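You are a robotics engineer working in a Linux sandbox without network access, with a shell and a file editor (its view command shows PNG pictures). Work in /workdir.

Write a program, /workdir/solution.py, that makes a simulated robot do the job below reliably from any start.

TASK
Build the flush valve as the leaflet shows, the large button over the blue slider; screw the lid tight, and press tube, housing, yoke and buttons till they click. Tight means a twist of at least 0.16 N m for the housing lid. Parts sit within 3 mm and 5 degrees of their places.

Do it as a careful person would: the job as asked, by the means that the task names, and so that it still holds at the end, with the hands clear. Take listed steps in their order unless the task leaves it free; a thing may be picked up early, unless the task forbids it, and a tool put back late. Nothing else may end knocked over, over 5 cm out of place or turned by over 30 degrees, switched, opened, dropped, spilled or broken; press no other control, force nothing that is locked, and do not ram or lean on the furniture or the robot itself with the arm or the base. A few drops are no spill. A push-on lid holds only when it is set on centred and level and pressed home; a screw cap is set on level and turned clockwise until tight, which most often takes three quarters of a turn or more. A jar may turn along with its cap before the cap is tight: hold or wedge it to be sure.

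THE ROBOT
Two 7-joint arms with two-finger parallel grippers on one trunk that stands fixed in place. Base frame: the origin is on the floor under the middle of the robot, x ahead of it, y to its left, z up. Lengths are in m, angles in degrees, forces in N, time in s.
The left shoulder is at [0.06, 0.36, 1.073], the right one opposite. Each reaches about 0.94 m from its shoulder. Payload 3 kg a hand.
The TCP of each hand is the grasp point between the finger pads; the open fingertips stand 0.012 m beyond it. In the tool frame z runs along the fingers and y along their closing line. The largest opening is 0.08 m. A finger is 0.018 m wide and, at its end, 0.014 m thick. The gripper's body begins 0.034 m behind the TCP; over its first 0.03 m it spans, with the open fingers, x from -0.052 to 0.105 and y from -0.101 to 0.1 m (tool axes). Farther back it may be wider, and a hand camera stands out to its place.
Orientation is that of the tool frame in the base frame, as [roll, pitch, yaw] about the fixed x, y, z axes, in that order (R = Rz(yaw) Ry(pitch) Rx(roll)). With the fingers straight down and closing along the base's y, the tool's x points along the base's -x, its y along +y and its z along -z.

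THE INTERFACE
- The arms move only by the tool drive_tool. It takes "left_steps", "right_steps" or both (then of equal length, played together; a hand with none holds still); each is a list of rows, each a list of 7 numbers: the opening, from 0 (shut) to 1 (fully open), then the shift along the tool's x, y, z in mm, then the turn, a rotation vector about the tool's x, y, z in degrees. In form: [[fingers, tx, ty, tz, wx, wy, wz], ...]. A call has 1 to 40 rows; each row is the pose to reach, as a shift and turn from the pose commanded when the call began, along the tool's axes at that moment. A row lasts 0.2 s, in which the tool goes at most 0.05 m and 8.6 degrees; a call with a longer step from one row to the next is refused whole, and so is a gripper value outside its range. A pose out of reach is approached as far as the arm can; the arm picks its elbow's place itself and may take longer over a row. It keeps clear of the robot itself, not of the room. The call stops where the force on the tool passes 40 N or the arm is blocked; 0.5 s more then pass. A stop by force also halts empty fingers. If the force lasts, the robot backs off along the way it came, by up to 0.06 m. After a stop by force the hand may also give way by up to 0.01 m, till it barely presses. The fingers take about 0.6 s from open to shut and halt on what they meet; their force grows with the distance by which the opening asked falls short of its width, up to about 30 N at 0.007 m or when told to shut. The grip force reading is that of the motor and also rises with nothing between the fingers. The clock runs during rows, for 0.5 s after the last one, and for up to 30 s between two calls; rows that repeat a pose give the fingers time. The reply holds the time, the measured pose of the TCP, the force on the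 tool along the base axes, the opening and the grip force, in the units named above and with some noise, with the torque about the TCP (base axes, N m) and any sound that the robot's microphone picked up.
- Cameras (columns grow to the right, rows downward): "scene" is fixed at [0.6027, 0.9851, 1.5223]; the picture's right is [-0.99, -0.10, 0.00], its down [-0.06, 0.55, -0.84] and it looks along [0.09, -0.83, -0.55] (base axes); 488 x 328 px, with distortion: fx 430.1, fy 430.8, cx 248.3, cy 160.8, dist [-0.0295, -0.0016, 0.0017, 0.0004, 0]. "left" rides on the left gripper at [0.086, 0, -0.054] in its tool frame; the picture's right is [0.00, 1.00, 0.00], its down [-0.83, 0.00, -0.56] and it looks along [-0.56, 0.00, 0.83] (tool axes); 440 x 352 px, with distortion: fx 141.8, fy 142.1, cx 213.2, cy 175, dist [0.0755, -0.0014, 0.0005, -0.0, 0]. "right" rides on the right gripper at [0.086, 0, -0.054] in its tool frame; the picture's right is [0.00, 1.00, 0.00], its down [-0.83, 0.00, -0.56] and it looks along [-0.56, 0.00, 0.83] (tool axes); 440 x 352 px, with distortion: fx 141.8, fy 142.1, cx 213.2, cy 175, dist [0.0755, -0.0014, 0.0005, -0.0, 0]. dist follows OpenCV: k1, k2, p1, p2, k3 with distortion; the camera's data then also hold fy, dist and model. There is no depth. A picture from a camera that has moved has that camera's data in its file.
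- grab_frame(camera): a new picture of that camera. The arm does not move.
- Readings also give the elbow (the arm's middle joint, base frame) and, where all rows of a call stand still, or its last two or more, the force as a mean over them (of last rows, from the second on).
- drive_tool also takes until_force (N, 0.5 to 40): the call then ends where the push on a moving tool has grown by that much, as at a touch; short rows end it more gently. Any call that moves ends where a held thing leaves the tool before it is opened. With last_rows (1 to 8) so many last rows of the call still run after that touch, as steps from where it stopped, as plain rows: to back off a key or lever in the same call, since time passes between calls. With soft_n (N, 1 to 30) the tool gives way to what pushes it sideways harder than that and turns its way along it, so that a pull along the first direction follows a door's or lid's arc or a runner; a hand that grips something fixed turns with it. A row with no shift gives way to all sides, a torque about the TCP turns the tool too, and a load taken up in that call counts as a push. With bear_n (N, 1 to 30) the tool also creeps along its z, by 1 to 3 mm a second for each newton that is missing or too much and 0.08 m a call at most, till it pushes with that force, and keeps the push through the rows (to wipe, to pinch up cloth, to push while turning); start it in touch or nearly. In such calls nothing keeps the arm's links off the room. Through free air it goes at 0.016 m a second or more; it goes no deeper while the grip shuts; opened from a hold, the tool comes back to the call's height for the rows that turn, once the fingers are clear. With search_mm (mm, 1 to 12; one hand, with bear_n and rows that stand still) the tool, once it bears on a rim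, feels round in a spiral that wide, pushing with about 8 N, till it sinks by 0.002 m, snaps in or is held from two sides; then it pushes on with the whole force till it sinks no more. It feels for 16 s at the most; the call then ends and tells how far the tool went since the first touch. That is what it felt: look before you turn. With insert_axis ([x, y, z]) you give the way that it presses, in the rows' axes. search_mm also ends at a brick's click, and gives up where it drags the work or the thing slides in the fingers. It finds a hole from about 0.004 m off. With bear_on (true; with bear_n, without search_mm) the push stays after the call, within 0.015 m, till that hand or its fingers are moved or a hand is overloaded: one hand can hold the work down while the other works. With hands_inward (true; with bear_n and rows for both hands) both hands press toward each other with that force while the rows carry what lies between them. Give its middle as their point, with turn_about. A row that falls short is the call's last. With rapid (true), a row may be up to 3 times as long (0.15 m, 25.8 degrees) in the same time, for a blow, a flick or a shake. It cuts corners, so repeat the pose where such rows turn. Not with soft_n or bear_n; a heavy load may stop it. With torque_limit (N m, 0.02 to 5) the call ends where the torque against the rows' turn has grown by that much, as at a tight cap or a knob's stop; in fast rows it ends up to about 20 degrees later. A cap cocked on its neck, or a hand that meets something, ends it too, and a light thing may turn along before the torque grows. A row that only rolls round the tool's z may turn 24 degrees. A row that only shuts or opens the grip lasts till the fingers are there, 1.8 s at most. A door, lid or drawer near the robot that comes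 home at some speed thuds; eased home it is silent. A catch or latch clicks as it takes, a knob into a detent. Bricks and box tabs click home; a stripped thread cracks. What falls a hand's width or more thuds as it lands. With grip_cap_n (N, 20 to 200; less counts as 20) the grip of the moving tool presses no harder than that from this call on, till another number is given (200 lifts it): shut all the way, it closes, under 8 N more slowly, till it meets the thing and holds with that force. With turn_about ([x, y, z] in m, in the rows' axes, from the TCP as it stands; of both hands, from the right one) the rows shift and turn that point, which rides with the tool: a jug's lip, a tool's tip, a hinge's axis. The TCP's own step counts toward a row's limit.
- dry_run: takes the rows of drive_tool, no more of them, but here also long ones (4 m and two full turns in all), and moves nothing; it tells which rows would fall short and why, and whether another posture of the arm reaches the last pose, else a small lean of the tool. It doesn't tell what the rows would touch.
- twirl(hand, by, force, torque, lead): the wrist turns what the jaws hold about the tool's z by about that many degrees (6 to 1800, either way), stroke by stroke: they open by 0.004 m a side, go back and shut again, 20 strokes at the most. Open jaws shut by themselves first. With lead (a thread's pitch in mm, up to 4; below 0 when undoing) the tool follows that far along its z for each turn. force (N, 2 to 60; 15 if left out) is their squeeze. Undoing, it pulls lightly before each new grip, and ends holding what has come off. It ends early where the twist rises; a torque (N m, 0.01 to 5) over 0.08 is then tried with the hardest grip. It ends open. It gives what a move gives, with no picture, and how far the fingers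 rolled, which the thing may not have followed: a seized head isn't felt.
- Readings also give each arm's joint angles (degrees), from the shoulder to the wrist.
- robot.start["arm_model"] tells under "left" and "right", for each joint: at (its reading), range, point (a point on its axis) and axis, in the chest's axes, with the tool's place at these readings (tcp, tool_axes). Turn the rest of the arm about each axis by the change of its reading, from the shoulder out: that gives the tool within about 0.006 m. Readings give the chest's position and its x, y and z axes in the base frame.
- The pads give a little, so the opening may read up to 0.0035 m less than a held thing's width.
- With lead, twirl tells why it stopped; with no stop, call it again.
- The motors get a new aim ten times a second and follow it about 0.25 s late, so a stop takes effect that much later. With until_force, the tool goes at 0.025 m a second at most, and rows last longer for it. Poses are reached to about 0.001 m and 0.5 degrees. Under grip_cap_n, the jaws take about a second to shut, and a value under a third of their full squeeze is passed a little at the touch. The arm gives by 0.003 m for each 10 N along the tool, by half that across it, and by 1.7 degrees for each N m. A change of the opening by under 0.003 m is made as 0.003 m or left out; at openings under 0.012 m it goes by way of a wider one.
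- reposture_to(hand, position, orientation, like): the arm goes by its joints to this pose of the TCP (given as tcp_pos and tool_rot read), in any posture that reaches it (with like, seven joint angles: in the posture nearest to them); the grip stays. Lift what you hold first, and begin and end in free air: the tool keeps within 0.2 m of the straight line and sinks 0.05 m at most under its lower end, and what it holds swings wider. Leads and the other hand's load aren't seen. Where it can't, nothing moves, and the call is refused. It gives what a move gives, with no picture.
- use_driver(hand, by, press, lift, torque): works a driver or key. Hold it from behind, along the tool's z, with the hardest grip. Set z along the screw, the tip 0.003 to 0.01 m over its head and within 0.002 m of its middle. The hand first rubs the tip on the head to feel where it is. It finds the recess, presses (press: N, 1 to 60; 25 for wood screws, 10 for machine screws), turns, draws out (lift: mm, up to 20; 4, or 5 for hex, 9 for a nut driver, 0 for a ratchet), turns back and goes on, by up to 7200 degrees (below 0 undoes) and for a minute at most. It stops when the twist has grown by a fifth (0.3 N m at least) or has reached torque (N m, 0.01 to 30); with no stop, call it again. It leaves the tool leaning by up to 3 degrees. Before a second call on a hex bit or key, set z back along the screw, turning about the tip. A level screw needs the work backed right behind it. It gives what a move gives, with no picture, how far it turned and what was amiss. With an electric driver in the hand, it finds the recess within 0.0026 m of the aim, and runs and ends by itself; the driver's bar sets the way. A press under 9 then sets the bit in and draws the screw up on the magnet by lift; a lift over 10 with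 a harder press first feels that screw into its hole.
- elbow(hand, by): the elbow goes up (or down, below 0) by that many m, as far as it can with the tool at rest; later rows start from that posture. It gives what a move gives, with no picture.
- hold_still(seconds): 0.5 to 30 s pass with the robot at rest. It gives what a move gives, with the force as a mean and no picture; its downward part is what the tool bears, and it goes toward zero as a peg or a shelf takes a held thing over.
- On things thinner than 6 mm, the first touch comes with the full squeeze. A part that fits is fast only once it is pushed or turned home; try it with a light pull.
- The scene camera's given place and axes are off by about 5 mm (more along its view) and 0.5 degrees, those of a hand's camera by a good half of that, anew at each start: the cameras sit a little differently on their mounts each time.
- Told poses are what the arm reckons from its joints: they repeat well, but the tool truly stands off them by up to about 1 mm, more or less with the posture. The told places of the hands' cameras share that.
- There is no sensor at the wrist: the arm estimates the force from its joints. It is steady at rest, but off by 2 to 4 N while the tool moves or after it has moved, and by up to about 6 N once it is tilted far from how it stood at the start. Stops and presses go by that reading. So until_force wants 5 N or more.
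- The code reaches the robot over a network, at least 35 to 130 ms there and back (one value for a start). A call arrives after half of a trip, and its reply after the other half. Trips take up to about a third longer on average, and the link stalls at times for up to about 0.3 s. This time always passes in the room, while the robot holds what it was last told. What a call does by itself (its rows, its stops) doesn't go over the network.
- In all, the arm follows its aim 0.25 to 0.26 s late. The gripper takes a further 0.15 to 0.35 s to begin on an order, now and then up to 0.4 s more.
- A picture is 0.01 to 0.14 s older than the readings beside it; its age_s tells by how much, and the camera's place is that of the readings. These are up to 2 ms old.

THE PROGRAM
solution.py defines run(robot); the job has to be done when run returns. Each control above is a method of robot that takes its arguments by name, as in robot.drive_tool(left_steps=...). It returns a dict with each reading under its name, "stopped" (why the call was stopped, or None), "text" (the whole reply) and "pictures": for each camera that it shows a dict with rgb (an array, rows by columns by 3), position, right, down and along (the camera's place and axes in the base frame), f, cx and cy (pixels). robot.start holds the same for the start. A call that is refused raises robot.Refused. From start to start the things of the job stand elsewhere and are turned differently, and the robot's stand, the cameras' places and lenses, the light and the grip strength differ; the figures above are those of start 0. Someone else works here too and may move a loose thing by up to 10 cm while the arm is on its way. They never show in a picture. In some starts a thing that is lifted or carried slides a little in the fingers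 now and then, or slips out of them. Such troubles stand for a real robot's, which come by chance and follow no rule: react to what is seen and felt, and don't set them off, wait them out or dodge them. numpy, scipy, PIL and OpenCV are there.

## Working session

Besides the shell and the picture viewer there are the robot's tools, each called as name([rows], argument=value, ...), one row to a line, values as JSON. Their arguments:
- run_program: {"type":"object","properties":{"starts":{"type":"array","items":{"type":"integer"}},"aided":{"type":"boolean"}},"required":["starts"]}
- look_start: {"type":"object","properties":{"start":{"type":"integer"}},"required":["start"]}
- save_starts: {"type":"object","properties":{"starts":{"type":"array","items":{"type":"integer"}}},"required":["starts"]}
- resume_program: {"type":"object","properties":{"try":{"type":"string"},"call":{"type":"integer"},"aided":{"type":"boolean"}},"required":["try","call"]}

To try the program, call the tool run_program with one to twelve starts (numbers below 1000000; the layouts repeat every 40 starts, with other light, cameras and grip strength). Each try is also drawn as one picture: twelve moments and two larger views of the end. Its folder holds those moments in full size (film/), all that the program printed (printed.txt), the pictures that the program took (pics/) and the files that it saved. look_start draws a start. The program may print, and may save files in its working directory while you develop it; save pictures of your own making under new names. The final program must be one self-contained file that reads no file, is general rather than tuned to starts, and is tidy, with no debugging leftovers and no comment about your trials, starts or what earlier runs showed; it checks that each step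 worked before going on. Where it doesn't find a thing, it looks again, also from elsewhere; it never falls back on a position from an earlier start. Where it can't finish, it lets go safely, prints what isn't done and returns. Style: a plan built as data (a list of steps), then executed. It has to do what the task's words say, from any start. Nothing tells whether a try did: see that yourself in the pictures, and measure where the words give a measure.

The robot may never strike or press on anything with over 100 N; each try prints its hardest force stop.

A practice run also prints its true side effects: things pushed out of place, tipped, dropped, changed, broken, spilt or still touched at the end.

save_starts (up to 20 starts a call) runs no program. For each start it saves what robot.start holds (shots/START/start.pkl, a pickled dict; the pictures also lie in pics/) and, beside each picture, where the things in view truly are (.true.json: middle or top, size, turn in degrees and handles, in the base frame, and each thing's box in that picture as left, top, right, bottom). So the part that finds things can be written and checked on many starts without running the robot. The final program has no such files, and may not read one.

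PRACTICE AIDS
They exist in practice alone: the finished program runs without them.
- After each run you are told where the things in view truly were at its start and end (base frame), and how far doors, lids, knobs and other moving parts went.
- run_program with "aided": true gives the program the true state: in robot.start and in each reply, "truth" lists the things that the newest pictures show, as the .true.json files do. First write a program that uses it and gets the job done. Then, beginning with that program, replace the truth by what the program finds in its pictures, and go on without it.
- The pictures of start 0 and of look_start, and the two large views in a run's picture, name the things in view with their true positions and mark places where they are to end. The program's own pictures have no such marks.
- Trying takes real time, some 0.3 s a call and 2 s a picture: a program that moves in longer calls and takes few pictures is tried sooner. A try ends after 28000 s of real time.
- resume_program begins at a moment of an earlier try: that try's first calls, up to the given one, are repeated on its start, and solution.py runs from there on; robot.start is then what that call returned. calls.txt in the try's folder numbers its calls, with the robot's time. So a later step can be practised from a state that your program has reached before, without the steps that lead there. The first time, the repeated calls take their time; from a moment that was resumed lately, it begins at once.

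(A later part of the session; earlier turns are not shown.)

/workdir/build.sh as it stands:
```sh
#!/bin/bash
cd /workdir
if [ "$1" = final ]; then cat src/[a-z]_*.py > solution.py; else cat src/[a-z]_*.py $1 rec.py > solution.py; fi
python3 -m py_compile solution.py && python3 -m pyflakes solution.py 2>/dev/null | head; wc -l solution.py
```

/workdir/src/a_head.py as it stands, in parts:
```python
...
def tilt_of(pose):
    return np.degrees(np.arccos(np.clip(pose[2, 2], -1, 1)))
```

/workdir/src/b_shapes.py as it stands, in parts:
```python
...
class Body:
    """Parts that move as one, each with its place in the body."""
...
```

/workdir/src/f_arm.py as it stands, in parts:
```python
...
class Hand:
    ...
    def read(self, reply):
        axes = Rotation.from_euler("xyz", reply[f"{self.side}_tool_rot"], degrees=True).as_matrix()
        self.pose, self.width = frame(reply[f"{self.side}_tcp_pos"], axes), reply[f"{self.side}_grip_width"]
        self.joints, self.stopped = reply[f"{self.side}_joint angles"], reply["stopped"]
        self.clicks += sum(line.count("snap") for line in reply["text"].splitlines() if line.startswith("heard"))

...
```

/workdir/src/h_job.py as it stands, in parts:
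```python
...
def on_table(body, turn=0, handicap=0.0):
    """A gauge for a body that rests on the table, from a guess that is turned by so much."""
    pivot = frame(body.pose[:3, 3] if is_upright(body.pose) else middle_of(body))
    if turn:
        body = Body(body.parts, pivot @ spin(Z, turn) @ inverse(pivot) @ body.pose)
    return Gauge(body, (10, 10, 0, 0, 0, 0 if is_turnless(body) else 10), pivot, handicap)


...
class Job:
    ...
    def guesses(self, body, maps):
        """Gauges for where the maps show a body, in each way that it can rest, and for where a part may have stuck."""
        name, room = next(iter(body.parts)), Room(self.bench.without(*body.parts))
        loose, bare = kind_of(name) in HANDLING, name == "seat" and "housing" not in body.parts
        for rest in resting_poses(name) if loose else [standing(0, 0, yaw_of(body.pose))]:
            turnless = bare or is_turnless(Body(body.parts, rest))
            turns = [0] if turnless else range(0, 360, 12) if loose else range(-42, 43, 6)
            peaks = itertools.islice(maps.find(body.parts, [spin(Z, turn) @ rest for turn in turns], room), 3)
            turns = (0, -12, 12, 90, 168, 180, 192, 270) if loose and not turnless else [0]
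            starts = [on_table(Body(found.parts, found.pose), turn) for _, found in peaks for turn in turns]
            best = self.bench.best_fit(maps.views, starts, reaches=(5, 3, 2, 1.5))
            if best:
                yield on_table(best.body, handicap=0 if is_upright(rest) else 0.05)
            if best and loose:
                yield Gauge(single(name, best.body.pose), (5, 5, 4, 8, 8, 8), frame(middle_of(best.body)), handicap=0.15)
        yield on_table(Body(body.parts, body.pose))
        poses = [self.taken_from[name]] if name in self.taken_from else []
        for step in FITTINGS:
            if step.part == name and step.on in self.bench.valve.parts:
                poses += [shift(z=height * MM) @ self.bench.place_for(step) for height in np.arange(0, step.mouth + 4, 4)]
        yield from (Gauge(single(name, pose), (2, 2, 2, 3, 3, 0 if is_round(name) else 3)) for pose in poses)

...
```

run_program(starts=[61,62,63,64], aided=true)

```text
start 61: the program ran to its end; ended at 1174 s after 599 calls; force stops 0; side effects: none; picture: runs/027_start61/film.png
truly, at the start (base frame, m): valve seat middle [0.688, -0.063, 0.761], turned -98.0 degrees; valve seal middle [0.571, 0.039, 0.748], turned -97.0 degrees; ring float middle [0.61, 0.127, 0.757], turned -108.0 degrees; guide post middle [0.873, -0.207, 0.788], turned -108.0 degrees; level slider middle [0.714, -0.148, 0.752], turned -85.0 degrees; guide post middle [0.856, -0.258, 0.788], turned -108.0 degrees; level slider middle [0.617, -0.18, 0.752], turned -65.0 degrees; lift tube middle [0.893, -0.148, 0.804], turned -108.0 degrees; valve housing middle [0.748, 0.146, 0.785], turned -63.0 degrees; housing lid middle [0.709, 0.291, 0.748], turned -83.0 degrees; button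 yoke middle [0.679, -0.445, 0.752], turned -134.0 degrees; large push button middle [0.764, -0.26, 0.749], turned -103.0 degrees; small push button middle [0.811, -0.329, 0.749], turned -88.0 degrees; valve leaflet middle [1.05, 0.039, 0.873], turned -89.0 degrees
truly, at the end (base frame, m): valve seat middle [0.706, -0.053, 0.761], turned -149.0 degrees; level slider middle [0.672, -0.074, 0.83], turned -150.0 degrees; valve housing middle [0.706, -0.053, 0.819], turned 31.0 degrees; housing lid middle [0.706, -0.053, 0.86], turned -166.0 degrees; button yoke middle [0.706, -0.053, 0.889], turned -150.0 degrees; large push button middle [0.717, -0.047, 0.902], turned -150.0 degrees; small push button middle [0.691, -0.063, 0.902], turned -150.0 degrees
slips ['post #1', 'housing', 'tube', 'blue slider']
install: the tube has slipped out of the fingers
install: the housing has slipped out of the fingers
install: the post #1 has slipped out of the fingers
install: the blue slider has slipped out of the fingers

start 62: the program ran to its end; ended at 1339 s after 673 calls; force stops 0; side effects: none; picture: runs/027_start62/film.png
truly, at the start (base frame, m): valve seat middle [0.702, -0.046, 0.761], turned -65.0 degrees; valve seal middle [0.708, 0.123, 0.748], turned -51.0 degrees; ring float middle [0.612, 0.162, 0.757], turned -125.0 degrees; guide post middle [0.799, -0.356, 0.788], turned -73.0 degrees; level slider middle [0.73, -0.186, 0.752], turned -71.0 degrees; guide post middle [0.815, -0.408, 0.788], turned -73.0 degrees; level slider middle [0.628, -0.315, 0.752], turned -61.0 degrees; lift tube middle [0.781, -0.297, 0.804], turned -73.0 degrees; valve housing middle [0.828, 0.095, 0.785], turned -71.0 degrees; housing lid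 middle [0.746, 0.243, 0.748], turned -71.0 degrees; button yoke middle [0.663, -0.431, 0.752], turned -120.0 degrees; large push button middle [0.826, -0.213, 0.749], turned -70.0 degrees; small push button middle [0.612, -0.262, 0.749], turned -111.0 degrees; post stand middle [0.798, -0.352, 0.754], turned -73.0 degrees
truly, at the end (base frame, m): valve seat middle [0.72, -0.033, 0.761], turned -107.0 degrees; level slider middle [0.733, 0.005, 0.83], turned -108.0 degrees; valve housing middle [0.72, -0.033, 0.819], turned 72.0 degrees; housing lid middle [0.72, -0.033, 0.86], turned -128.0 degrees; button yoke middle [0.72, -0.033, 0.889], turned -109.0 degrees; large push button middle [0.724, -0.021, 0.902], turned -109.0 degrees; small push button middle [0.715, -0.05, 0.902], turned -109.0 degrees; post stand middle [0.798, -0.352, 0.754], turned -73.0 degrees
slips ['yoke', 'housing', 'seal', 'green slider']
install: the seal has slipped out of the fingers
install: the housing has slipped out of the fingers
install: the green slider has slipped out of the fingers
install: the yoke has slipped out of the fingers

start 63: the program ran to its end; ended at 1564 s after 786 calls; force stops 0; side effects: none; picture: runs/027_start63/film.png
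truly, at the start (base frame, m): valve seat middle [0.707, -0.088, 0.761], turned -98.0 degrees; valve seal middle [0.672, 0.042, 0.748], turned -109.0 degrees; ring float middle [0.682, 0.14, 0.757], turned -65.0 degrees; guide post middle [0.837, -0.312, 0.788], turned -79.0 degrees; level slider middle [0.63, -0.213, 0.752], turned -68.0 degrees; guide post middle [0.847, -0.365, 0.788], turned -79.0 degrees; level slider middle [0.642, -0.307, 0.752], turned -100.0 degrees; lift tube middle [0.826, -0.251, 0.804], turned -79.0 degrees; valve housing middle [0.803, 0.09, 0.785], turned -90.0 degrees; housing lid middle [0.659, 0.285, 0.748], turned -57.0 degrees; button yoke middle [0.711, -0.411, 0.752], turned -66.0 degrees; large push button middle [0.583, -0.108, 0.749], turned -94.0 degrees; small push button middle [0.751, -0.301, 0.749], turned -120.0 degrees
truly, at the end (base frame, m): valve seat middle [0.731, -0.078, 0.761], turned -164.0 degrees; level slider middle [0.691, -0.09, 0.83], turned -164.0 degrees; valve housing middle [0.731, -0.078, 0.819], turned -164.0 degrees; housing lid middle [0.731, -0.078, 0.86], turned -155.0 degrees; button yoke middle [0.731, -0.078, 0.889], turned -164.0 degrees; large push button middle [0.743, -0.075, 0.902], turned -164.0 degrees; small push button middle [0.714, -0.083, 0.902], turned 16.0 degrees; post stand middle [0.836, -0.308, 0.754], turned -79.0 degrees
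slips ['yoke', 'blue slider', 'post #2', 'housing']
install: the housing has slipped out of the fingers
install: the housing has slipped out of the fingers
install: the post #2 has slipped out of the fingers
install: the blue slider has slipped out of the fingers
install: the green slider has slipped out of the fingers
install: the yoke has slipped out of the fingers
install: the small button is not where it was

start 64: the program ran to its end; ended at 1168 s after 654 calls; force stops 0; side effects: none; picture: runs/027_start64/film.png
truly, at the start (base frame, m): valve seat middle [0.702, -0.115, 0.761], turned -93.0 degrees; valve seal middle [0.637, 0.022, 0.748], turned -69.0 degrees; ring float middle [0.672, 0.149, 0.757], turned -62.0 degrees; guide post middle [0.833, -0.262, 0.788], turned -79.0 degrees; level slider middle [0.691, -0.198, 0.752], turned -115.0 degrees; guide post middle [0.844, -0.315, 0.788], turned -79.0 degrees; level slider middle [0.637, -0.229, 0.752], turned -62.0 degrees; lift tube middle [0.821, -0.201, 0.804], turned -79.0 degrees; valve housing middle [0.788, 0.052, 0.785], turned -68.0 degrees; housing lid middle [0.676, 0.232, 0.748], turned -111.0 degrees; button yoke middle [0.742, -0.456, 0.752], turned -92.0 degrees; large push button middle [0.602, -0.179, 0.749], turned -69.0 degrees; small push button middle [0.718, -0.258, 0.749], turned -122.0 degrees; post stand middle [0.833, -0.258, 0.754], turned -79.0 degrees
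truly, at the end (base frame, m): valve seat middle [0.719, -0.107, 0.761], turned -139.0 degrees; valve seal middle [0.719, -0.107, 0.782], turned -135.0 degrees; ring float middle [0.719, -0.107, 0.813], turned -127.0 degrees; level slider middle [0.688, -0.134, 0.83], turned -140.0 degrees; valve housing middle [0.719, -0.107, 0.819], turned -140.0 degrees; housing lid middle [0.719, -0.107, 0.86], turned -168.0 degrees; button yoke middle [0.719, -0.107, 0.889], turned -139.0 degrees; large push button middle [0.728, -0.099, 0.902], turned -139.0 degrees; small push button middle [0.705, -0.119, 0.902], turned -140.0 degrees; worn cartridge middle [0.815, 0.92, 0.777], turned -110.0 degrees
slips ['seal', 'post #1', 'yoke', 'green slider']
install: the seal has slipped out of the fingers
install: the post #1 has slipped out of the fingers
install: the post #1 cannot be stood up
install: the green slider has slipped out of the fingers
install: the yoke has slipped out of the fingers
```

```bash
cd /workdir; grep -v "^   #" runs/027_start64/trace.txt | grep -n -A45 "INJECT post" | cut -c1-200
```

```text
152:!!INJECT post #1 [0.799, -0.19, 0.921]
153-!!MISHAP the post #1 has slipped out of the fingers
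154-RELOCATE post #1 cpu55
155-SETTLE  cpu55
156-SEEK    cpu55
157-!!TRUTH #319 post is 78 mm off, at [0.734, -0.213, 0.744] yaw -134.0 tilt 90
158-  fit316 v325x4 post #1 at[0.7612, -0.2401, 0.7464] -134.0 t90 moved[0.8, -0.1, 2.5][-0.4, 1.4, 10.0] sc0.82 err[-1.5, 0.6, 2.7] yaw0 tilt90 best3 of[30, 28, 68, 82, 10, 19, 24, 22, 18, 22, 22]
159-SEEK    cpu58
160-  fit376 v333x4 post #1 at[0.7613, -0.2398, 0.7464] -134.3 t90 moved[0.1, 0.3, 0.0][-0.1, -0.3, -0.0] sc0.63 err[-1.2, 1.1, 2.7] yaw-0 tilt90 best4 of[16, 17, 58, 65, 62, 11, 20, 29, 25, 32, 24]
161-TIP post #1 cpu62
162-!!MISHAP the post #1 cannot be stood up
163-RELOCATE post #1 cpu62
164-SEEK    cpu62
165-  fit433 v341x4 post #1 at[0.76, -0.2399, 0.7438] -134.2 t90 moved[-0.0, -0.1, 0.0][-0.0, -0.1, -0.0] sc0.75 err[-2.6, 1.0, -0.1] yaw-0 tilt90 best2 of[8, 8, 75, 81, 61, 20, 25, 21, 18, 20, 15]
166-SEEK    cpu65
167-  fit494 v349x4 post #1 at[0.7606, -0.2411, 0.7438] -134.3 t90 moved[0.6, -1.2, 0.0][-0.0, -0.1, -0.0] sc0.65 err[-1.9, -0.2, -0.1] yaw-0 tilt90 best4 of[11, 11, 57, 66, 65, 7, 25, 36, 28, 37, 26]
168-TIP post #1 cpu69
169-TAKE post #1 right cost 7.1 lean 8 cpu70
170-  fit501 v352x1 post #1 at[0.7607, -0.239, 0.7438] -135.5 t90 moved[0.1, 2.1, 0.0][-0.0, -1.2, -0.0] sc0.67 err[-1.3, 2.5, -0.1] yaw-1 tilt90 
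171-  fit502 v354x1 post #1 at[0.7605, -0.2385, 0.7438] -135.6 t90 moved[-0.3, 0.5, 0.0][0.0, -0.1, -0.0] sc0.66 err[-1.5, 3.0, -0.1] yaw-2 tilt90 
172-  fit503 v358x1 post #1 at[0.7603, -0.2387, 0.7445] -135.5 t90 moved[-0.0, -0.0, 0.6][0.4, 0.0, 0.0] sc0.61 err[-2.7, 2.7, 0.2] yaw-0 tilt90 
173-SET_DOWN   cpu70
174-SETTLE  cpu70
175-TAKE post #1 right cost 10.8 lean 8 cpu70
176-  fit504 v368x1 post #1 at[0.6073, 0.0858, 0.744] 37.0 t90 moved[-0.3, -1.4, 0.0][0.0, 0.9, -0.0] sc0.75 err[2.3, -4.0, -0.1] yaw1 tilt90 
177-  fit505 v370x1 post #1 at[0.6049, 0.0887, 0.744] 37.0 t90 moved[-2.4, 2.9, 0.0][-0.0, -0.1, 0.0] sc0.63 err[-0.1, -1.2, -0.1] yaw1 tilt90 
178-  fit506 v374x1 post #1 at[0.6047, 0.0887, 0.7445] 37.4 t90 moved[-0.1, 0.1, 0.5][0.1, 0.0, -0.0] sc0.44 err[-0.0, 0.0, 0.3] yaw0 tilt90 
179-SET_DOWN   cpu70
180-SETTLE  cpu70
181-RELOCATE post #1 cpu70
182-SEEK    cpu70
183-  fit559 v388x4 post #1 at[0.6307, 0.0541, 0.74] 37.0 t0 moved[0.4, -1.9, 0.0][0.0, 0.0, 1.1] sc0.97 err[-0.3, 0.1, -0.1] yaw1 tilt180 best4 of[21, 23, 67, 56, 96, 15, 14, 16, 18, 19, 26]
184-SEEK    cpu74
185-  fit610 v396x4 post #1 at[0.6306, 0.0542, 0.74] 35.9 t0 moved[-0.1, 0.1, 0.0][0.0, 0.0, -1.1] sc0.98 err[-0.4, 0.2, -0.1] yaw-0 tilt180 best4 of[98, 98, 22, 23, 98, 20, 20, 20, 20, 20, 0]
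186-TAKE post #1 right cost 1.1 lean 0 cpu76
187-  fit617 v400x1 post #1 at[0.6302, 0.0537, 0.74] 36.3 t0 moved[-0.5, -0.4, 0.0][0.0, 0.0, 0.4] sc0.92 err[-0.8, -0.3, -0.1] yaw0 tilt180 
188-  fit618 v402x1 post #1 at[0.6301, 0.0537, 0.74] 35.9 t0 moved[-0.1, 0.0, 0.0][0.0, 0.0, -0.4] sc0.95 err[-0.9, -0.3, -0.1] yaw-0 tilt180 
189-  fit619 v406x1 post #1 at[0.6298, 0.0542, 0.7398] 36.1 t0 moved[0.1, -0.1, -0.2][-0.1, -0.0, 0.0] sc0.92 err[-0.2, 0.1, -0.3] yaw0 tilt180 
190-INSERT post #1  cpu76
191-  fit620 v409x1 post #1 at[0.7476, -0.0794, 0.8448] 40.3 t0 moved[0.2, 0.2, -0.0][0.0, -0.1, -0.0] sc0.88 err[-0.5, -0.6, -0.4] yaw0 tilt180 best0 of[88, 86, 76, 77, 77, 79, 79, 76, 78, 78, 80]
192-  fit631 v409x1 seat..lid at[0.7169, -0.106, 0.8517] -139.2 t0 moved[0.1, -0.1, 0.0][0.0, 0.0, 0.0] sc0.72 err[-0.1, 0.0, -0.9] yaw28 tilt0 
193-VERIFY post #1 cpu77
194-  fit632 v421x3 seat..post #1 at[0.7479, -0.0791, 0.804] 40.9 t0 moved[0.2, 0.2, 0.0][0.0, 0.0, 0.1] sc0.71 err[-0.1, -0.1, -0.1] yaw-0 tilt180 
195-  fit633 v421x3 seat..lid at[0.717, -0.1059, 0.8517] -139.5 t0 moved[-0.0, -0.2, 0.0][0.0, 0.0, -0.4] sc0.71 err[-0.0, 0.1, -0.9] yaw27 tilt0 
196-  fit633 v421x3 post #1 at[0.7482, -0.0791, 0.8031] 42.4 t0 moved[0.3, -0.0, -0.9][0.1, 0.2, 1.6] sc0.85 err[0.3, -0.0, -1.0] yaw1 tilt180 
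197-  cam [2.2, 1.4, -3.0] [-0.52, 0.25, 0.26]
```

View /workdir/runs/027_start63/film.png

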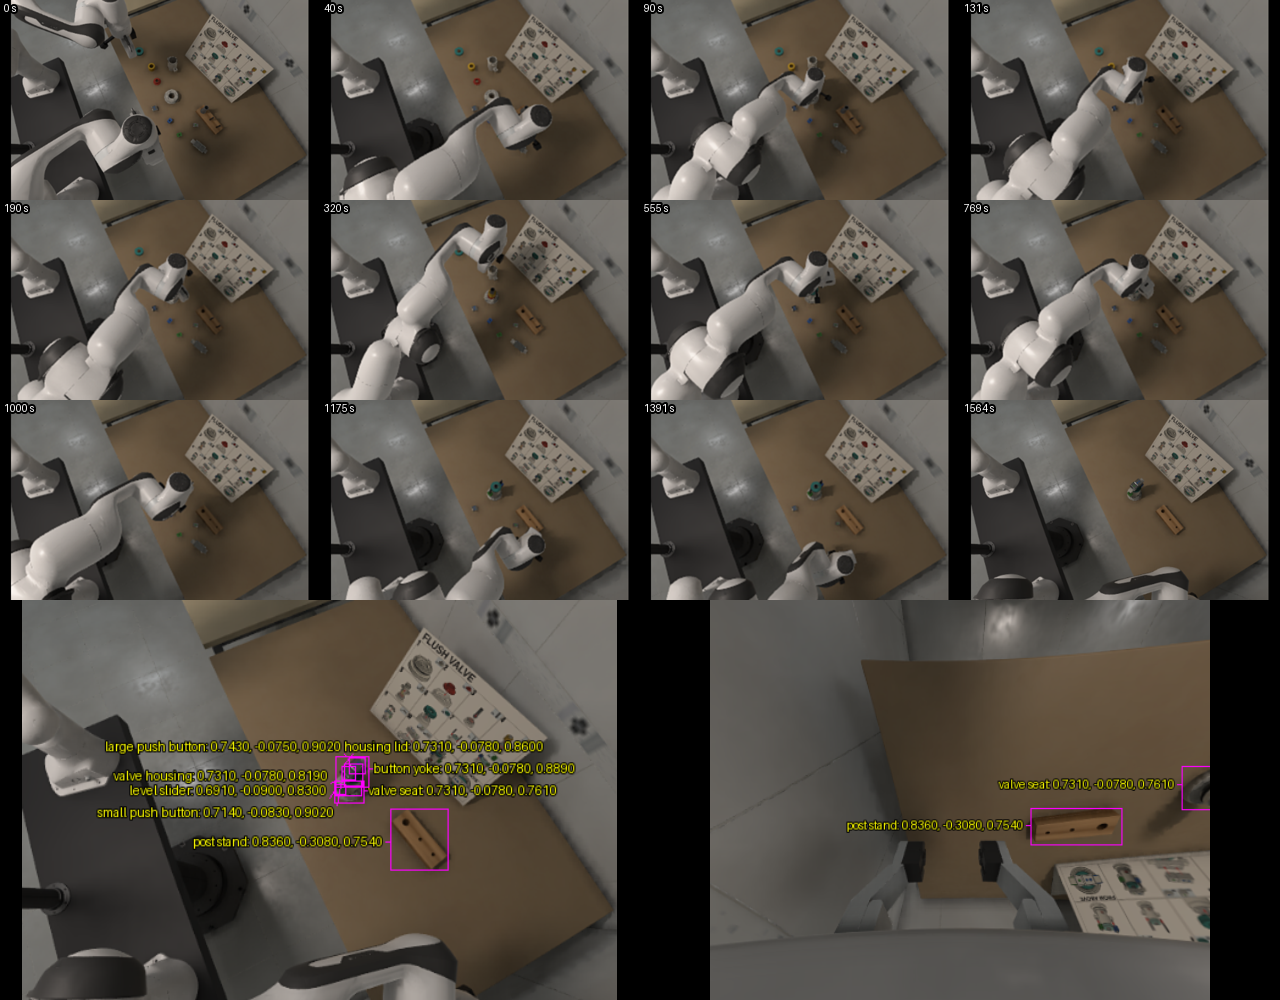

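```bash
cd /workdir; python3 - <<'E'
p='src/h_job.py'; s=open(p).read()
old='''        yield on_table(Body(body.parts, body.pose))
'''
new='''        yield on_table(Body(body.parts, body.pose), handicap=0 if tilt_of(body.pose) < 1 else 0.1)
'''
assert old in s; s=s.replace(old,new)
open(p,'w').write(s)
E
./build.sh; ls runs/027_start64
```

```text
1599 solution.py
calls.txt
film
film.png
pics
printed.txt
rec.pkl
solution.py
trace.txt
```

run_program(starts=[65,66,67,68,69,70,71,72,73,74,75,76], aided=true)

```text
start 65: the program ran to its end; ended at 913 s after 476 calls; force stops 1, the hardest at 40 N; side effects: none; picture: runs/028_start65/film.png
truly, at the start (base frame, m): valve seat middle [0.716, -0.106, 0.761], turned -81.0 degrees; valve seal middle [0.577, 0.038, 0.748], turned -68.0 degrees; ring float middle [0.583, 0.158, 0.757], turned -94.0 degrees; guide post middle [0.843, -0.24, 0.788], turned -89.0 degrees; level slider middle [0.632, -0.239, 0.752], turned -108.0 degrees; guide post middle [0.844, -0.294, 0.788], turned -89.0 degrees; level slider middle [0.594, -0.195, 0.752], turned -74.0 degrees; lift tube middle [0.842, -0.178, 0.804], turned -89.0 degrees; valve housing middle [0.72, 0.119, 0.785], turned -100.0 degrees; housing lid middle [0.786, 0.226, 0.748], turned -97.0 degrees; button yoke middle [0.634, -0.437, 0.752], turned -103.0 degrees; large push button middle [0.699, -0.218, 0.749], turned -66.0 degrees; small push button middle [0.632, -0.333, 0.749], turned -121.0 degrees
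truly, at the end (base frame, m): valve seat middle [0.743, -0.093, 0.761], turned -132.0 degrees; level slider middle [0.717, -0.123, 0.83], turned -131.0 degrees; valve housing middle [0.743, -0.093, 0.819], turned -131.0 degrees; housing lid middle [0.743, -0.093, 0.86], turned -177.0 degrees; button yoke middle [0.743, -0.093, 0.889], turned -131.0 degrees; large push button middle [0.752, -0.084, 0.902], turned -131.0 degrees; small push button middle [0.732, -0.107, 0.902], turned -131.0 degrees

start 66: the program ran to its end; ended at 933 s after 502 calls; force stops 0; side effects: none; picture: runs/028_start66/film.png
truly, at the start (base frame, m): valve seat middle [0.749, -0.084, 0.761], turned -102.0 degrees; valve seal middle [0.581, 0.068, 0.748], turned -98.0 degrees; ring float middle [0.571, 0.165, 0.757], turned -84.0 degrees; guide post middle [0.821, -0.27, 0.788], turned -83.0 degrees; level slider middle [0.589, -0.152, 0.752], turned -133.0 degrees; guide post middle [0.828, -0.324, 0.788], turned -83.0 degrees; level slider middle [0.651, -0.307, 0.752], turned -72.0 degrees; lift tube middle [0.813, -0.209, 0.804], turned -83.0 degrees; valve housing middle [0.734, 0.077, 0.785], turned -64.0 degrees; housing lid middle [0.662, 0.279, 0.748], turned -104.0 degrees; button yoke middle [0.615, -0.4, 0.752], turned -60.0 degrees; large push button middle [0.74, -0.18, 0.749], turned -106.0 degrees; small push button middle [0.736, -0.341, 0.749], turned -116.0 degrees; post stand middle [0.821, -0.266, 0.754], turned -83.0 degrees
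truly, at the end (base frame, m): valve seat middle [0.768, -0.079, 0.761], turned -139.0 degrees; level slider middle [0.737, -0.105, 0.83], turned -139.0 degrees; valve housing middle [0.768, -0.079, 0.819], turned -139.0 degrees; housing lid middle [0.768, -0.079, 0.86], turned -174.0 degrees; button yoke middle [0.768, -0.079, 0.889], turned -139.0 degrees; large push button middle [0.777, -0.07, 0.902], turned -139.0 degrees; small push button middle [0.754, -0.09, 0.902], turned -139.0 degrees; worn cartridge middle [0.815, 0.92, 0.777], turned -110.0 degrees
install: the seal does not sit in its place

start 67: the program ran to its end; ended at 910 s after 505 calls; force stops 0; side effects: none; picture: runs/028_start67/film.png
truly, at the start (base frame, m): valve seat middle [0.737, -0.088, 0.761], turned -96.0 degrees; valve seal middle [0.6, -0.064, 0.748], turned -99.0 degrees; ring float middle [0.658, 0.088, 0.757], turned -63.0 degrees; guide post middle [0.808, -0.283, 0.788], turned -112.0 degrees; level slider middle [0.618, -0.207, 0.752], turned -98.0 degrees; guide post middle [0.788, -0.333, 0.788], turned -112.0 degrees; level slider middle [0.653, -0.319, 0.752], turned -97.0 degrees; lift tube middle [0.832, -0.225, 0.804], turned -112.0 degrees; valve housing middle [0.762, 0.035, 0.785], turned -116.0 degrees; housing lid middle [0.784, 0.148, 0.748], turned -57.0 degrees; button yoke middle [0.669, -0.436, 0.752], turned -98.0 degrees; large push button middle [0.669, -0.247, 0.749], turned -49.0 degrees; small push button middle [0.699, -0.299, 0.749], turned -98.0 degrees
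truly, at the end (base frame, m): valve seat middle [0.762, -0.08, 0.761], turned -163.0 degrees; valve seal middle [0.762, -0.081, 0.782], turned -173.0 degrees; level slider middle [0.723, -0.092, 0.83], turned -164.0 degrees; valve housing middle [0.762, -0.08, 0.819], turned -163.0 degrees; housing lid middle [0.762, -0.08, 0.86], turned -124.0 degrees; button yoke middle [0.762, -0.08, 0.889], turned -164.0 degrees; large push button middle [0.774, -0.076, 0.902], turned -163.0 degrees; small push button middle [0.745, -0.085, 0.902], turned -164.0 degrees; post stand middle [0.81, -0.279, 0.754], turned -112.0 degrees

start 68: the program ran to its end; ended at 1024 s after 577 calls; force stops 0; side effects: none; picture: runs/028_start68/film.png
truly, at the start (base frame, m): valve seat middle [0.677, -0.117, 0.761], turned -79.0 degrees; valve seal middle [0.66, 0.034, 0.748], turned -102.0 degrees; ring float middle [0.572, 0.041, 0.757], turned -108.0 degrees; guide post middle [0.8, -0.381, 0.788], turned -101.0 degrees; level slider middle [0.575, -0.23, 0.752], turned -117.0 degrees; guide post middle [0.79, -0.434, 0.788], turned -101.0 degrees; level slider middle [0.564, -0.295, 0.752], turned -91.0 degrees; lift tube middle [0.812, -0.32, 0.804], turned -101.0 degrees; valve housing middle [0.799, -0.006, 0.785], turned -59.0 degrees; housing lid middle [0.724, 0.189, 0.748], turned -113.0 degrees; button yoke middle [0.697, -0.399, 0.752], turned -83.0 degrees; large push button middle [0.672, -0.256, 0.749], turned -97.0 degrees; small push button middle [0.832, -0.21, 0.749], turned -71.0 degrees; post stand middle [0.801, -0.377, 0.754], turned -101.0 degrees
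truly, at the end (base frame, m): valve seat middle [0.696, -0.111, 0.761], turned -171.0 degrees; valve seal middle [0.696, -0.11, 0.782], turned 177.0 degrees; ring float middle [0.696, -0.11, 0.813], turned 138.0 degrees; level slider middle [0.656, -0.117, 0.83], turned -171.0 degrees; valve housing middle [0.696, -0.111, 0.819], turned -171.0 degrees; housing lid middle [0.696, -0.111, 0.86], turned 142.0 degrees; button yoke middle [0.696, -0.111, 0.889], turned -171.0 degrees; large push button middle [0.709, -0.109, 0.902], turned -171.0 degrees; small push button middle [0.679, -0.113, 0.902], turned -171.0 degrees; post stand middle [0.801, -0.377, 0.754], turned -101.0 degrees
install: the seal is not where it was
install: the lid does not sit in its place
install: the small button could not be reached

start 69: the program ran to its end; ended at 1070 s after 578 calls; force stops 0; side effects: none; picture: runs/028_start69/film.png
truly, at the start (base frame, m): valve seat middle [0.706, -0.09, 0.761], turned -94.0 degrees; valve seal middle [0.63, 0.067, 0.748], turned -92.0 degrees; ring float middle [0.734, 0.177, 0.757], turned -57.0 degrees; guide post middle [0.811, -0.273, 0.788], turned -59.0 degrees; level slider middle [0.604, -0.213, 0.752], turned -133.0 degrees; guide post middle [0.838, -0.319, 0.788], turned -59.0 degrees; level slider middle [0.708, -0.24, 0.752], turned -117.0 degrees; lift tube middle [0.779, -0.219, 0.804], turned -59.0 degrees; valve housing middle [0.746, 0.061, 0.785], turned -114.0 degrees; housing lid middle [0.791, 0.284, 0.748], turned -79.0 degrees; button yoke middle [0.76, -0.472, 0.752], turned -120.0 degrees; large push button middle [0.598, -0.11, 0.749], turned -89.0 degrees; small push button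 middle [0.675, -0.324, 0.749], turned -128.0 degrees; post stand middle [0.809, -0.269, 0.754], turned -59.0 degrees
truly, at the end (base frame, m): valve seat middle [0.734, -0.076, 0.761], turned -134.0 degrees; level slider middle [0.762, -0.047, 0.83], turned -135.0 degrees; level slider middle [0.705, -0.105, 0.83], turned -135.0 degrees; valve housing middle [0.734, -0.076, 0.819], turned -135.0 degrees; housing lid middle [0.734, -0.076, 0.86], turned -148.0 degrees; button yoke middle [0.734, -0.076, 0.889], turned -135.0 degrees; large push button middle [0.743, -0.068, 0.902], turned -135.0 degrees; small push button middle [0.721, -0.089, 0.902], turned -135.0 degrees; post stand middle [0.809, -0.269, 0.754], turned -59.0 degrees
install: the tube has slipped out of the fingers

start 70: the program ran to its end; ended at 893 s after 477 calls; force stops 0; side effects: none; picture: runs/028_start70/film.png
truly, at the start (base frame, m): valve seat middle [0.716, -0.044, 0.761], turned -83.0 degrees; valve seal middle [0.684, 0.088, 0.748], turned -76.0 degrees; ring float middle [0.608, 0.066, 0.757], turned -121.0 degrees; guide post middle [0.807, -0.333, 0.788], turned -88.0 degrees; level slider middle [0.65, -0.215, 0.752], turned -69.0 degrees; guide post middle [0.809, -0.386, 0.788], turned -88.0 degrees; level slider middle [0.596, -0.286, 0.752], turned -51.0 degrees; lift tube middle [0.805, -0.271, 0.804], turned -88.0 degrees; valve housing middle [0.761, 0.103, 0.785], turned -93.0 degrees; housing lid middle [0.638, 0.281, 0.748], turned -71.0 degrees; button yoke middle [0.684, -0.393, 0.752], turned -61.0 degrees; large push button middle [0.649, -0.137, 0.749], turned -53.0 degrees; small push button middle [0.661, -0.3,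 0.749], turned -118.0 degrees; post stand middle [0.807, -0.329, 0.754], turned -88.0 degrees
truly, at the end (base frame, m): valve seat middle [0.729, -0.032, 0.761], turned -128.0 degrees; valve seal middle [0.728, -0.032, 0.782], turned -128.0 degrees; ring float middle [0.728, -0.032, 0.813], turned -175.0 degrees; level slider middle [0.754, 0.0, 0.83], turned -128.0 degrees; level slider middle [0.703, -0.064, 0.83], turned -129.0 degrees; valve housing middle [0.729, -0.032, 0.819], turned -128.0 degrees; housing lid middle [0.729, -0.032, 0.86], turned -130.0 degrees; button yoke middle [0.729, -0.032, 0.889], turned -129.0 degrees; large push button middle [0.737, -0.023, 0.902], turned -129.0 degrees; small push button middle [0.718, -0.046, 0.902], turned -129.0 degrees; post stand middle [0.807, -0.329, 0.754], turned -88.0 degrees
install: the yoke is not where it was

start 71: the program ran to its end; ended at 864 s after 456 calls; force stops 0; side effects: none; picture: runs/028_start71/film.png
truly, at the start (base frame, m): valve seat middle [0.698, -0.04, 0.761], turned -81.0 degrees; valve seal middle [0.558, 0.077, 0.748], turned -92.0 degrees; ring float middle [0.635, 0.145, 0.757], turned -88.0 degrees; guide post middle [0.804, -0.374, 0.788], turned -109.0 degrees; level slider middle [0.71, -0.154, 0.752], turned -76.0 degrees; guide post middle [0.787, -0.425, 0.788], turned -109.0 degrees; level slider middle [0.657, -0.208, 0.752], turned -72.0 degrees; lift tube middle [0.824, -0.315, 0.804], turned -109.0 degrees; valve housing middle [0.733, 0.095, 0.785], turned -56.0 degrees; housing lid middle [0.726, 0.291, 0.748], turned -106.0 degrees; button yoke middle [0.69, -0.442, 0.752], turned -107.0 degrees; large push button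 middle [0.765, -0.221, 0.749], turned -118.0 degrees; small push button middle [0.607, -0.267, 0.749], turned -79.0 degrees; post stand middle [0.806, -0.37, 0.754], turned -109.0 degrees
truly, at the end (base frame, m): valve seat middle [0.72, -0.027, 0.761], turned -123.0 degrees; level slider middle [0.698, -0.061, 0.83], turned -123.0 degrees; valve housing middle [0.72, -0.027, 0.819], turned -123.0 degrees; housing lid middle [0.72, -0.027, 0.86], turned -180.0 degrees; button yoke middle [0.72, -0.027, 0.889], turned -123.0 degrees; large push button middle [0.726, -0.017, 0.902], turned -123.0 degrees; small push button middle [0.71, -0.042, 0.902], turned -123.0 degrees; post stand middle [0.806, -0.37, 0.754], turned -109.0 degrees; worn cartridge middle [0.815, 0.92, 0.777], turned -110.0 degrees

start 72: the program ran to its end; ended at 944 s after 519 calls; force stops 1, the hardest at 40 N; side effects: none; picture: runs/028_start72/film.png
truly, at the start (base frame, m): valve seat middle [0.704, -0.041, 0.761], turned -100.0 degrees; valve seal middle [0.679, 0.069, 0.748], turned -115.0 degrees; ring float middle [0.6, 0.004, 0.757], turned -112.0 degrees; guide post middle [0.799, -0.241, 0.788], turned -98.0 degrees; level slider middle [0.601, -0.225, 0.752], turned -130.0 degrees; guide post middle [0.792, -0.295, 0.788], turned -98.0 degrees; level slider middle [0.748, -0.352, 0.752], turned -83.0 degrees; lift tube middle [0.807, -0.18, 0.804], turned -98.0 degrees; valve housing middle [0.796, 0.111, 0.785], turned -42.0 degrees; housing lid middle [0.643, 0.282, 0.748], turned -80.0 degrees; button yoke middle [0.672, -0.44, 0.752], turned -72.0 degrees; large push button middle [0.708, -0.135, 0.749], turned -113.0 degrees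; small push button middle [0.67, -0.307, 0.749], turned -113.0 degrees
truly, at the end (base frame, m): valve seat middle [0.725, -0.029, 0.761], turned -167.0 degrees; valve seal middle [0.725, -0.029, 0.782], turned 158.0 degrees; ring float middle [0.725, -0.029, 0.813], turned 154.0 degrees; guide post middle [0.766, -0.019, 0.844], turned -168.0 degrees; guide post middle [0.685, -0.037, 0.844], turned -77.0 degrees; level slider middle [0.685, -0.037, 0.83], turned -168.0 degrees; lift tube middle [0.725, -0.029, 0.826], turned -153.0 degrees; valve housing middle [0.725, -0.029, 0.819], turned -167.0 degrees; worn cartridge middle [0.815, 0.92, 0.777], turned -110.0 degrees
install: the blue slider has slipped out of the fingers

start 73: the program ran to its end; ended at 1012 s after 552 calls; force stops 0; side effects: none; picture: runs/028_start73/film.png
truly, at the start (base frame, m): valve seat middle [0.679, -0.11, 0.761], turned -118.0 degrees; valve seal middle [0.675, 0.014, 0.748], turned -80.0 degrees; ring float middle [0.618, 0.161, 0.757], turned -105.0 degrees; guide post middle [0.817, -0.271, 0.788], turned -101.0 degrees; level slider middle [0.712, -0.248, 0.752], turned -73.0 degrees; guide post middle [0.807, -0.324, 0.788], turned -101.0 degrees; level slider middle [0.624, -0.346, 0.752], turned -83.0 degrees; lift tube middle [0.828, -0.21, 0.804], turned -101.0 degrees; valve housing middle [0.778, 0.136, 0.785], turned -62.0 degrees; housing lid middle [0.62, 0.279, 0.748], turned -70.0 degrees; button yoke middle [0.727, -0.462, 0.752], turned -58.0 degrees; large push button middle [0.795, -0.129, 0.749], turned -97.0 degrees; small push button middle [0.595, -0.224, 0.749], turned -87.0 degrees
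truly, at the end (base frame, m): valve seat middle [0.711, -0.095, 0.761], turned -171.0 degrees; valve seal middle [0.711, -0.095, 0.782], turned -143.0 degrees; ring float middle [0.711, -0.094, 0.813], turned 175.0 degrees; guide post middle [0.752, -0.088, 0.844], turned -171.0 degrees; level slider middle [0.751, -0.089, 0.83], turned -170.0 degrees; guide post middle [0.671, -0.102, 0.844], turned -81.0 degrees; level slider middle [0.671, -0.102, 0.83], turned -170.0 degrees; lift tube middle [0.711, -0.095, 0.826], turned -140.0 degrees; valve housing middle [0.711, -0.095, 0.819], turned -170.0 degrees; housing lid middle [0.711, -0.095, 0.86], turned -143.0 degrees; button yoke middle [0.711, -0.095, 0.889], turned -171.0 degrees; large push button middle [0.723, -0.093, 0.902], turned -171.0 degrees; small push button middle [0.693, -0.098, 0.902], turned -171.0 degrees

start 74: the program ran to its end; ended at 1042 s after 554 calls; force stops 0; side effects: none; picture: runs/028_start74/film.png
truly, at the start (base frame, m): valve seat middle [0.688, -0.044, 0.761], turned -109.0 degrees; valve seal middle [0.719, 0.104, 0.748], turned -74.0 degrees; ring float middle [0.583, 0.165, 0.757], turned -92.0 degrees; guide post middle [0.841, -0.35, 0.788], turned -109.0 degrees; level slider middle [0.627, -0.225, 0.752], turned -133.0 degrees; guide post middle [0.823, -0.401, 0.788], turned -109.0 degrees; level slider middle [0.66, -0.268, 0.752], turned -87.0 degrees; lift tube middle [0.862, -0.292, 0.804], turned -109.0 degrees; valve housing middle [0.836, 0.117, 0.785], turned -70.0 degrees; housing lid middle [0.71, 0.209, 0.748], turned -114.0 degrees; button yoke middle [0.63, -0.434, 0.752], turned -90.0 degrees; large push button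 middle [0.745, -0.169, 0.749], turned -76.0 degrees; small push button middle [0.71, -0.313, 0.749], turned -108.0 degrees; post stand middle [0.842, -0.346, 0.754], turned -109.0 degrees
truly, at the end (base frame, m): valve seat middle [0.715, -0.031, 0.761], turned -172.0 degrees; valve seal middle [0.715, -0.031, 0.782], turned -142.0 degrees; ring float middle [0.715, -0.031, 0.813], turned -173.0 degrees; level slider middle [0.675, -0.037, 0.83], turned -172.0 degrees; lift tube middle [0.715, -0.031, 0.826], turned -157.0 degrees; valve housing middle [0.715, -0.031, 0.819], turned -172.0 degrees; housing lid middle [0.715, -0.031, 0.86], turned 171.0 degrees; button yoke middle [0.715, -0.031, 0.889], turned -172.0 degrees; large push button middle [0.728, -0.029, 0.902], turned -171.0 degrees; small push button middle [0.697, -0.034, 0.902], turned -172.0 degrees; post stand middle [0.842, -0.346, 0.754], turned -109.0 degrees
install: the post #1 has slipped out of the fingers

start 75: the program ran to its end; ended at 854 s after 461 calls; force stops 0; side effects: none; picture: runs/028_start75/film.png
truly, at the start (base frame, m): valve seat middle [0.692, -0.11, 0.761], turned -96.0 degrees; valve seal middle [0.58, -0.029, 0.748], turned -112.0 degrees; ring float middle [0.569, 0.044, 0.757], turned -94.0 degrees; guide post middle [0.871, -0.352, 0.788], turned -127.0 degrees; level slider middle [0.585, -0.099, 0.752], turned -109.0 degrees; guide post middle [0.838, -0.395, 0.788], turned -127.0 degrees; level slider middle [0.569, -0.3, 0.752], turned -102.0 degrees; lift tube middle [0.908, -0.302, 0.804], turned -127.0 degrees; valve housing middle [0.754, 0.057, 0.785], turned -107.0 degrees; housing lid middle [0.678, 0.222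, 0.748], turned -129.0 degrees; button yoke middle [0.721, -0.42, 0.752], turned -97.0 degrees; large push button middle [0.756, -0.217, 0.749], turned -83.0 degrees; small push button middle [0.651, -0.221, 0.749], turned -73.0 degrees; post stand middle [0.873, -0.349, 0.754], turned -127.0 degrees
truly, at the end (base frame, m): valve seat middle [0.712, -0.099, 0.761], turned -147.0 degrees; valve seal middle [0.712, -0.098, 0.782], turned -170.0 degrees; ring float middle [0.712, -0.098, 0.813], turned -166.0 degrees; level slider middle [0.746, -0.078, 0.83], turned -148.0 degrees; level slider middle [0.677, -0.121, 0.83], turned -148.0 degrees; valve housing middle [0.712, -0.099, 0.819], turned -148.0 degrees; housing lid middle [0.712, -0.099, 0.86], turned 165.0 degrees; button yoke middle [0.712, -0.099, 0.889], turned -149.0 degrees; large push button middle [0.722, -0.093, 0.902], turned -149.0 degrees; small push button middle [0.696, -0.109, 0.902], turned -149.0 degrees; post stand middle [0.873, -0.349, 0.754], turned -127.0 degrees

start 76: the program ran to its end; ended at 954 s after 511 calls; force stops 0; side effects: none; picture: runs/028_start76/film.png
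truly, at the start (base frame, m): valve seat middle [0.749, -0.095, 0.761], turned -83.0 degrees; valve seal middle [0.598, 0.016, 0.748], turned -124.0 degrees; ring float middle [0.729, 0.179, 0.757], turned -94.0 degrees; guide post middle [0.829, -0.279, 0.788], turned -120.0 degrees; level slider middle [0.632, -0.139, 0.752], turned -69.0 degrees; guide post middle [0.801, -0.326, 0.788], turned -120.0 degrees; level slider middle [0.594, -0.209, 0.752], turned -54.0 degrees; lift tube middle [0.86, -0.226, 0.804], turned -120.0 degrees; valve housing middle [0.852, 0.068, 0.785], turned -97.0 degrees; housing lid middle [0.834, 0.27, 0.748], turned -123.0 degrees; button yoke middle [0.72, -0.446, 0.752], turned -128.0 degrees; large push button middle [0.68, -0.202, 0.749], turned -95.0 degrees; small push button middle [0.701, -0.249, 0.749], turned -112.0 degrees
truly, at the end (base frame, m): valve seat middle [0.768, -0.084, 0.761], turned -126.0 degrees; level slider middle [0.792, -0.051, 0.83], turned 54.0 degrees; level slider middle [0.744, -0.116, 0.83], turned -127.0 degrees; valve housing middle [0.768, -0.084, 0.819], turned -127.0 degrees; housing lid middle [0.768, -0.084, 0.86], turned 166.0 degrees; button yoke middle [0.768, -0.084, 0.889], turned -126.0 degrees; large push button middle [0.775, -0.074, 0.902], turned -126.0 degrees; small push button middle [0.757, -0.098, 0.902], turned -126.0 degrees
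make_room: the blue slider is not where it was
```

```bash
cd /workdir; grep -E "MISHAP|TRUTH|CRASH" runs/028_start*/trace.txt | cut -c9-170; grep -h -E "passed|40 N|over " runs/028_start{65,72}/trace.txt | cut -c1-260 | head; grep -v "^   #" runs/028_start72/trace.txt | tail -32 | cut -c1-170
```

```text
_start66/trace.txt:!!TRUTH #60 seal is 234 mm off, at [0.581, 0.068, 0.748] yaw -96.0 tilt 0
_start66/trace.txt:!!MISHAP the seal does not sit in its place
_start66/trace.txt:!!TRUTH #80 seal is 82 mm off, at [0.573, -0.014, 0.748] yaw -104.0 tilt 0
_start68/trace.txt:!!TRUTH #40 seal is 69 mm off, at [0.658, -0.036, 0.748] yaw -101.0 tilt 0
_start68/trace.txt:!!MISHAP the seal is not where it was
_start68/trace.txt:!!MISHAP the lid does not sit in its place
_start68/trace.txt:!!MISHAP the small button could not be reached
_start69/trace.txt:!!MISHAP the tube has slipped out of the fingers
_start69/trace.txt:!!TRUTH #73 tube is 16 mm off, at [0.779, -0.22, 0.804] yaw -64.0 tilt 0
_start70/trace.txt:!!TRUTH #344 yoke is 74 mm off, at [0.649, -0.457, 0.752] yaw -65.0 tilt 0
_start70/trace.txt:!!MISHAP the yoke is not where it was
_start72/trace.txt:!!MISHAP the blue slider has slipped out of the fingers
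_start74/trace.txt:!!MISHAP the post #1 has slipped out of the fingers
_start74/trace.txt:!!TRUTH #304 post is 71 mm off, at [0.817, -0.081, 0.744] yaw 109.0 tilt 90
_start76/trace.txt:!!TRUTH #34 slider is 92 mm off, at [0.607, -0.051, 0.752] yaw -72.0 tilt 0
_start76/trace.txt:!!MISHAP the blue slider is not where it was
_start76/trace.txt:!!TRUTH #91 tube is 21 mm off, at [0.75, -0.095, 0.85] yaw -111.0 tilt 1
   #119 t224 r n26 {'until_force': 30} p[0.7203, -0.1052, 0.8436] F[-1.3, -0.6, 2.0] Tz-0.08 w0.0576 q43,10,2,44,-82 ['heard: snap'] S 18 the force on the tool passed its limit at 40 N (the rea
   #65 t114 r n2 {'until_force': 7} p[0.7044, -0.0423, 0.7907] F[0.1, 0.7, -0.7] Tz-0.06 w0.0256 q51,2,-2,46,-7  S 2 the force on the tool passed its limit at 40 N (the read
PRESS yoke cpu69
TAKE large button right cost 1.2 lean 0 cpu69
  fit399 v470x1 large button at[0.5813, -0.1413, 0.74] -104.4 t0 moved[-0.3, -0.7, 0.0][0.0, 0.0, 0.7] sc0.89 err[0.3, -1.3, -0.0] yaw1 tilt0 best0 of[89, 32]
  fit401 v470x1 large button at[0.5813, -0.1413, 0.74] -104.3 t0 moved[-0.0, -0.0, 0.0][0.0, 0.0, 0.1] sc0.88 err[0.3, -1.3, -0.0] yaw1 tilt0 
  fit402 v472x1 large button at[0.5815, -0.1406, 0.74] -105.0 t0 moved[0.2, 0.8, 0.0][0.0, 0.0, -0.8] sc0.91 err[0.5, -0.6, -0.0] yaw-0 tilt0 best0 of[91, 29]
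  fit404 v472x1 large button at[0.5815, -0.1405, 0.74] -105.0 t0 moved[0.0, 0.0, 0.0][0.0, 0.0, 0.0] sc0.91 err[0.5, -0.5, -0.0] yaw0 tilt0 
  fit405 v476x1 large button at[0.5813, -0.1406, 0.7398] -105.2 t1 moved[-0.0, -0.1, -0.2][-0.0, -0.8, 0.0] sc0.86 err[-0.7, -0.5, -0.3] yaw-0 tilt0 
INSERT large button  cpu69
  fit406 v479x1 large button at[0.7371, -0.027, 0.9145] -167.9 t0 moved[0.2, 0.0, -0.1][0.0, -0.0, -0.0] sc0.80 err[1.2, -0.9, -0.6] yaw-1 tilt1 best0 of[79, 80, 10, 39]
  fit410 v479x1 seat..yoke at[0.7254, -0.0298, 0.8765] -168.5 t0 moved[-0.3, -0.3, 0.0][0.0, 0.0, -0.3] sc0.74 err[-0.6, -0.8, -0.1] yaw-0 tilt0 
VERIFY large button cpu69
  fit411 v493x3 seat..large button at[0.7376, -0.0269, 0.893] -167.8 t0 moved[-0.1, 0.0, 0.0][0.0, 0.0, 0.4] sc0.74 err[-0.4, -0.9, -0.0] yaw0 tilt0 
  fit412 v493x3 seat..yoke at[0.7255, -0.0296, 0.8765] -167.8 t0 moved[-0.1, -0.1, 0.0][0.0, 0.0, -0.0] sc0.74 err[0.5, -0.6, -0.1] yaw0 tilt0 
  fit412 v493x3 large button at[0.7378, -0.0268, 0.8929] -167.4 t0 moved[0.2, 0.1, -0.1][-0.2, -0.0, 0.4] sc0.86 err[-0.2, -0.8, -0.2] yaw1 tilt0 
  cam [0.1, 4.4, -1.6] [0.14, 0.0, -0.01]
PRESS large button cpu70
TAKE small button right cost 1.2 lean 0 cpu71
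  fit413 v495x1 small button at[0.6692, -0.3089, 0.74] -113.5 t0 moved[-0.2, -1.0, 0.0][0.0, 0.0, -0.3] sc0.87 err[-0.8, -1.9, -0.0] yaw-1 tilt0 best0 of[87, 53]
  fit415 v495x1 small button at[0.6692, -0.309, 0.74] -113.5 t0 moved[-0.0, -0.0, 0.0][0.0, 0.0, -0.0] sc0.86 err[-0.8, -2.0, -0.0] yaw-1 tilt0 
  fit416 v497x1 small button at[0.669, -0.3088, 0.74] -112.8 t0 moved[-0.2, 0.1, 0.0][0.0, 0.0, 0.7] sc0.89 err[-1.0, -1.8, -0.0] yaw0 tilt0 best0 of[89, 49]
  fit418 v497x1 small button at[0.6691, -0.3088, 0.74] -112.5 t0 moved[0.0, 0.1, 0.0][0.0, 0.0, 0.3] sc0.89 err[-0.9, -1.8, -0.0] yaw0 tilt0 
  fit419 v501x1 small button at[0.6685, -0.3086, 0.7398] -112.4 t0 moved[-0.0, -0.1, -0.3][0.0, -0.5, 0.0] sc0.91 err[-0.4, -1.6, -0.3] yaw-0 tilt1 
INSERT small button  cpu71
  fit421 v504x1 small button at[0.7089, -0.0328, 0.9128] -167.6 t0 moved[0.8, 0.2, 1.5][-0.0, 0.2, 0.0] sc0.83 err[0.9, -0.8, -1.3] yaw-1 tilt1 best1 of[72, 82, 27, 37]
  fit424 v504x1 seat..large button at[0.7369, -0.0265, 0.893] -167.5 t0 moved[-0.9, 0.3, 0.0][0.0, 0.0, -0.1] sc0.74 err[-1.1, -0.5, -0.0] yaw1 tilt0 
VERIFY small button cpu71
  fit425 v517x3 seat..small button at[0.7079, -0.0332, 0.893] -167.5 t0 moved[-0.2, 0.3, 0.0][0.0, 0.0, 0.3] sc0.74 err[-0.1, -1.2, -0.0] yaw-0 tilt0 
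  fit426 v517x3 seat..large button at[0.7376, -0.0264, 0.893] -166.9 t0 moved[-0.0, -0.0, 0.0][0.0, 0.0, 0.2] sc0.76 err[0.6, -0.4, -0.0] yaw0 tilt0 
  fit426 v517x3 small button at[0.7076, -0.0331, 0.893] -167.7 t0 moved[-0.3, 0.1, 0.0][-0.2, 0.1, -0.2] sc0.75 err[-0.4, -1.1, -0.0] yaw-1 tilt0 
  cam [0.0, 4.4, -1.6] [0.14, 0.03, -0.06]
PRESS small button cpu73
FINISH  cpu73
```

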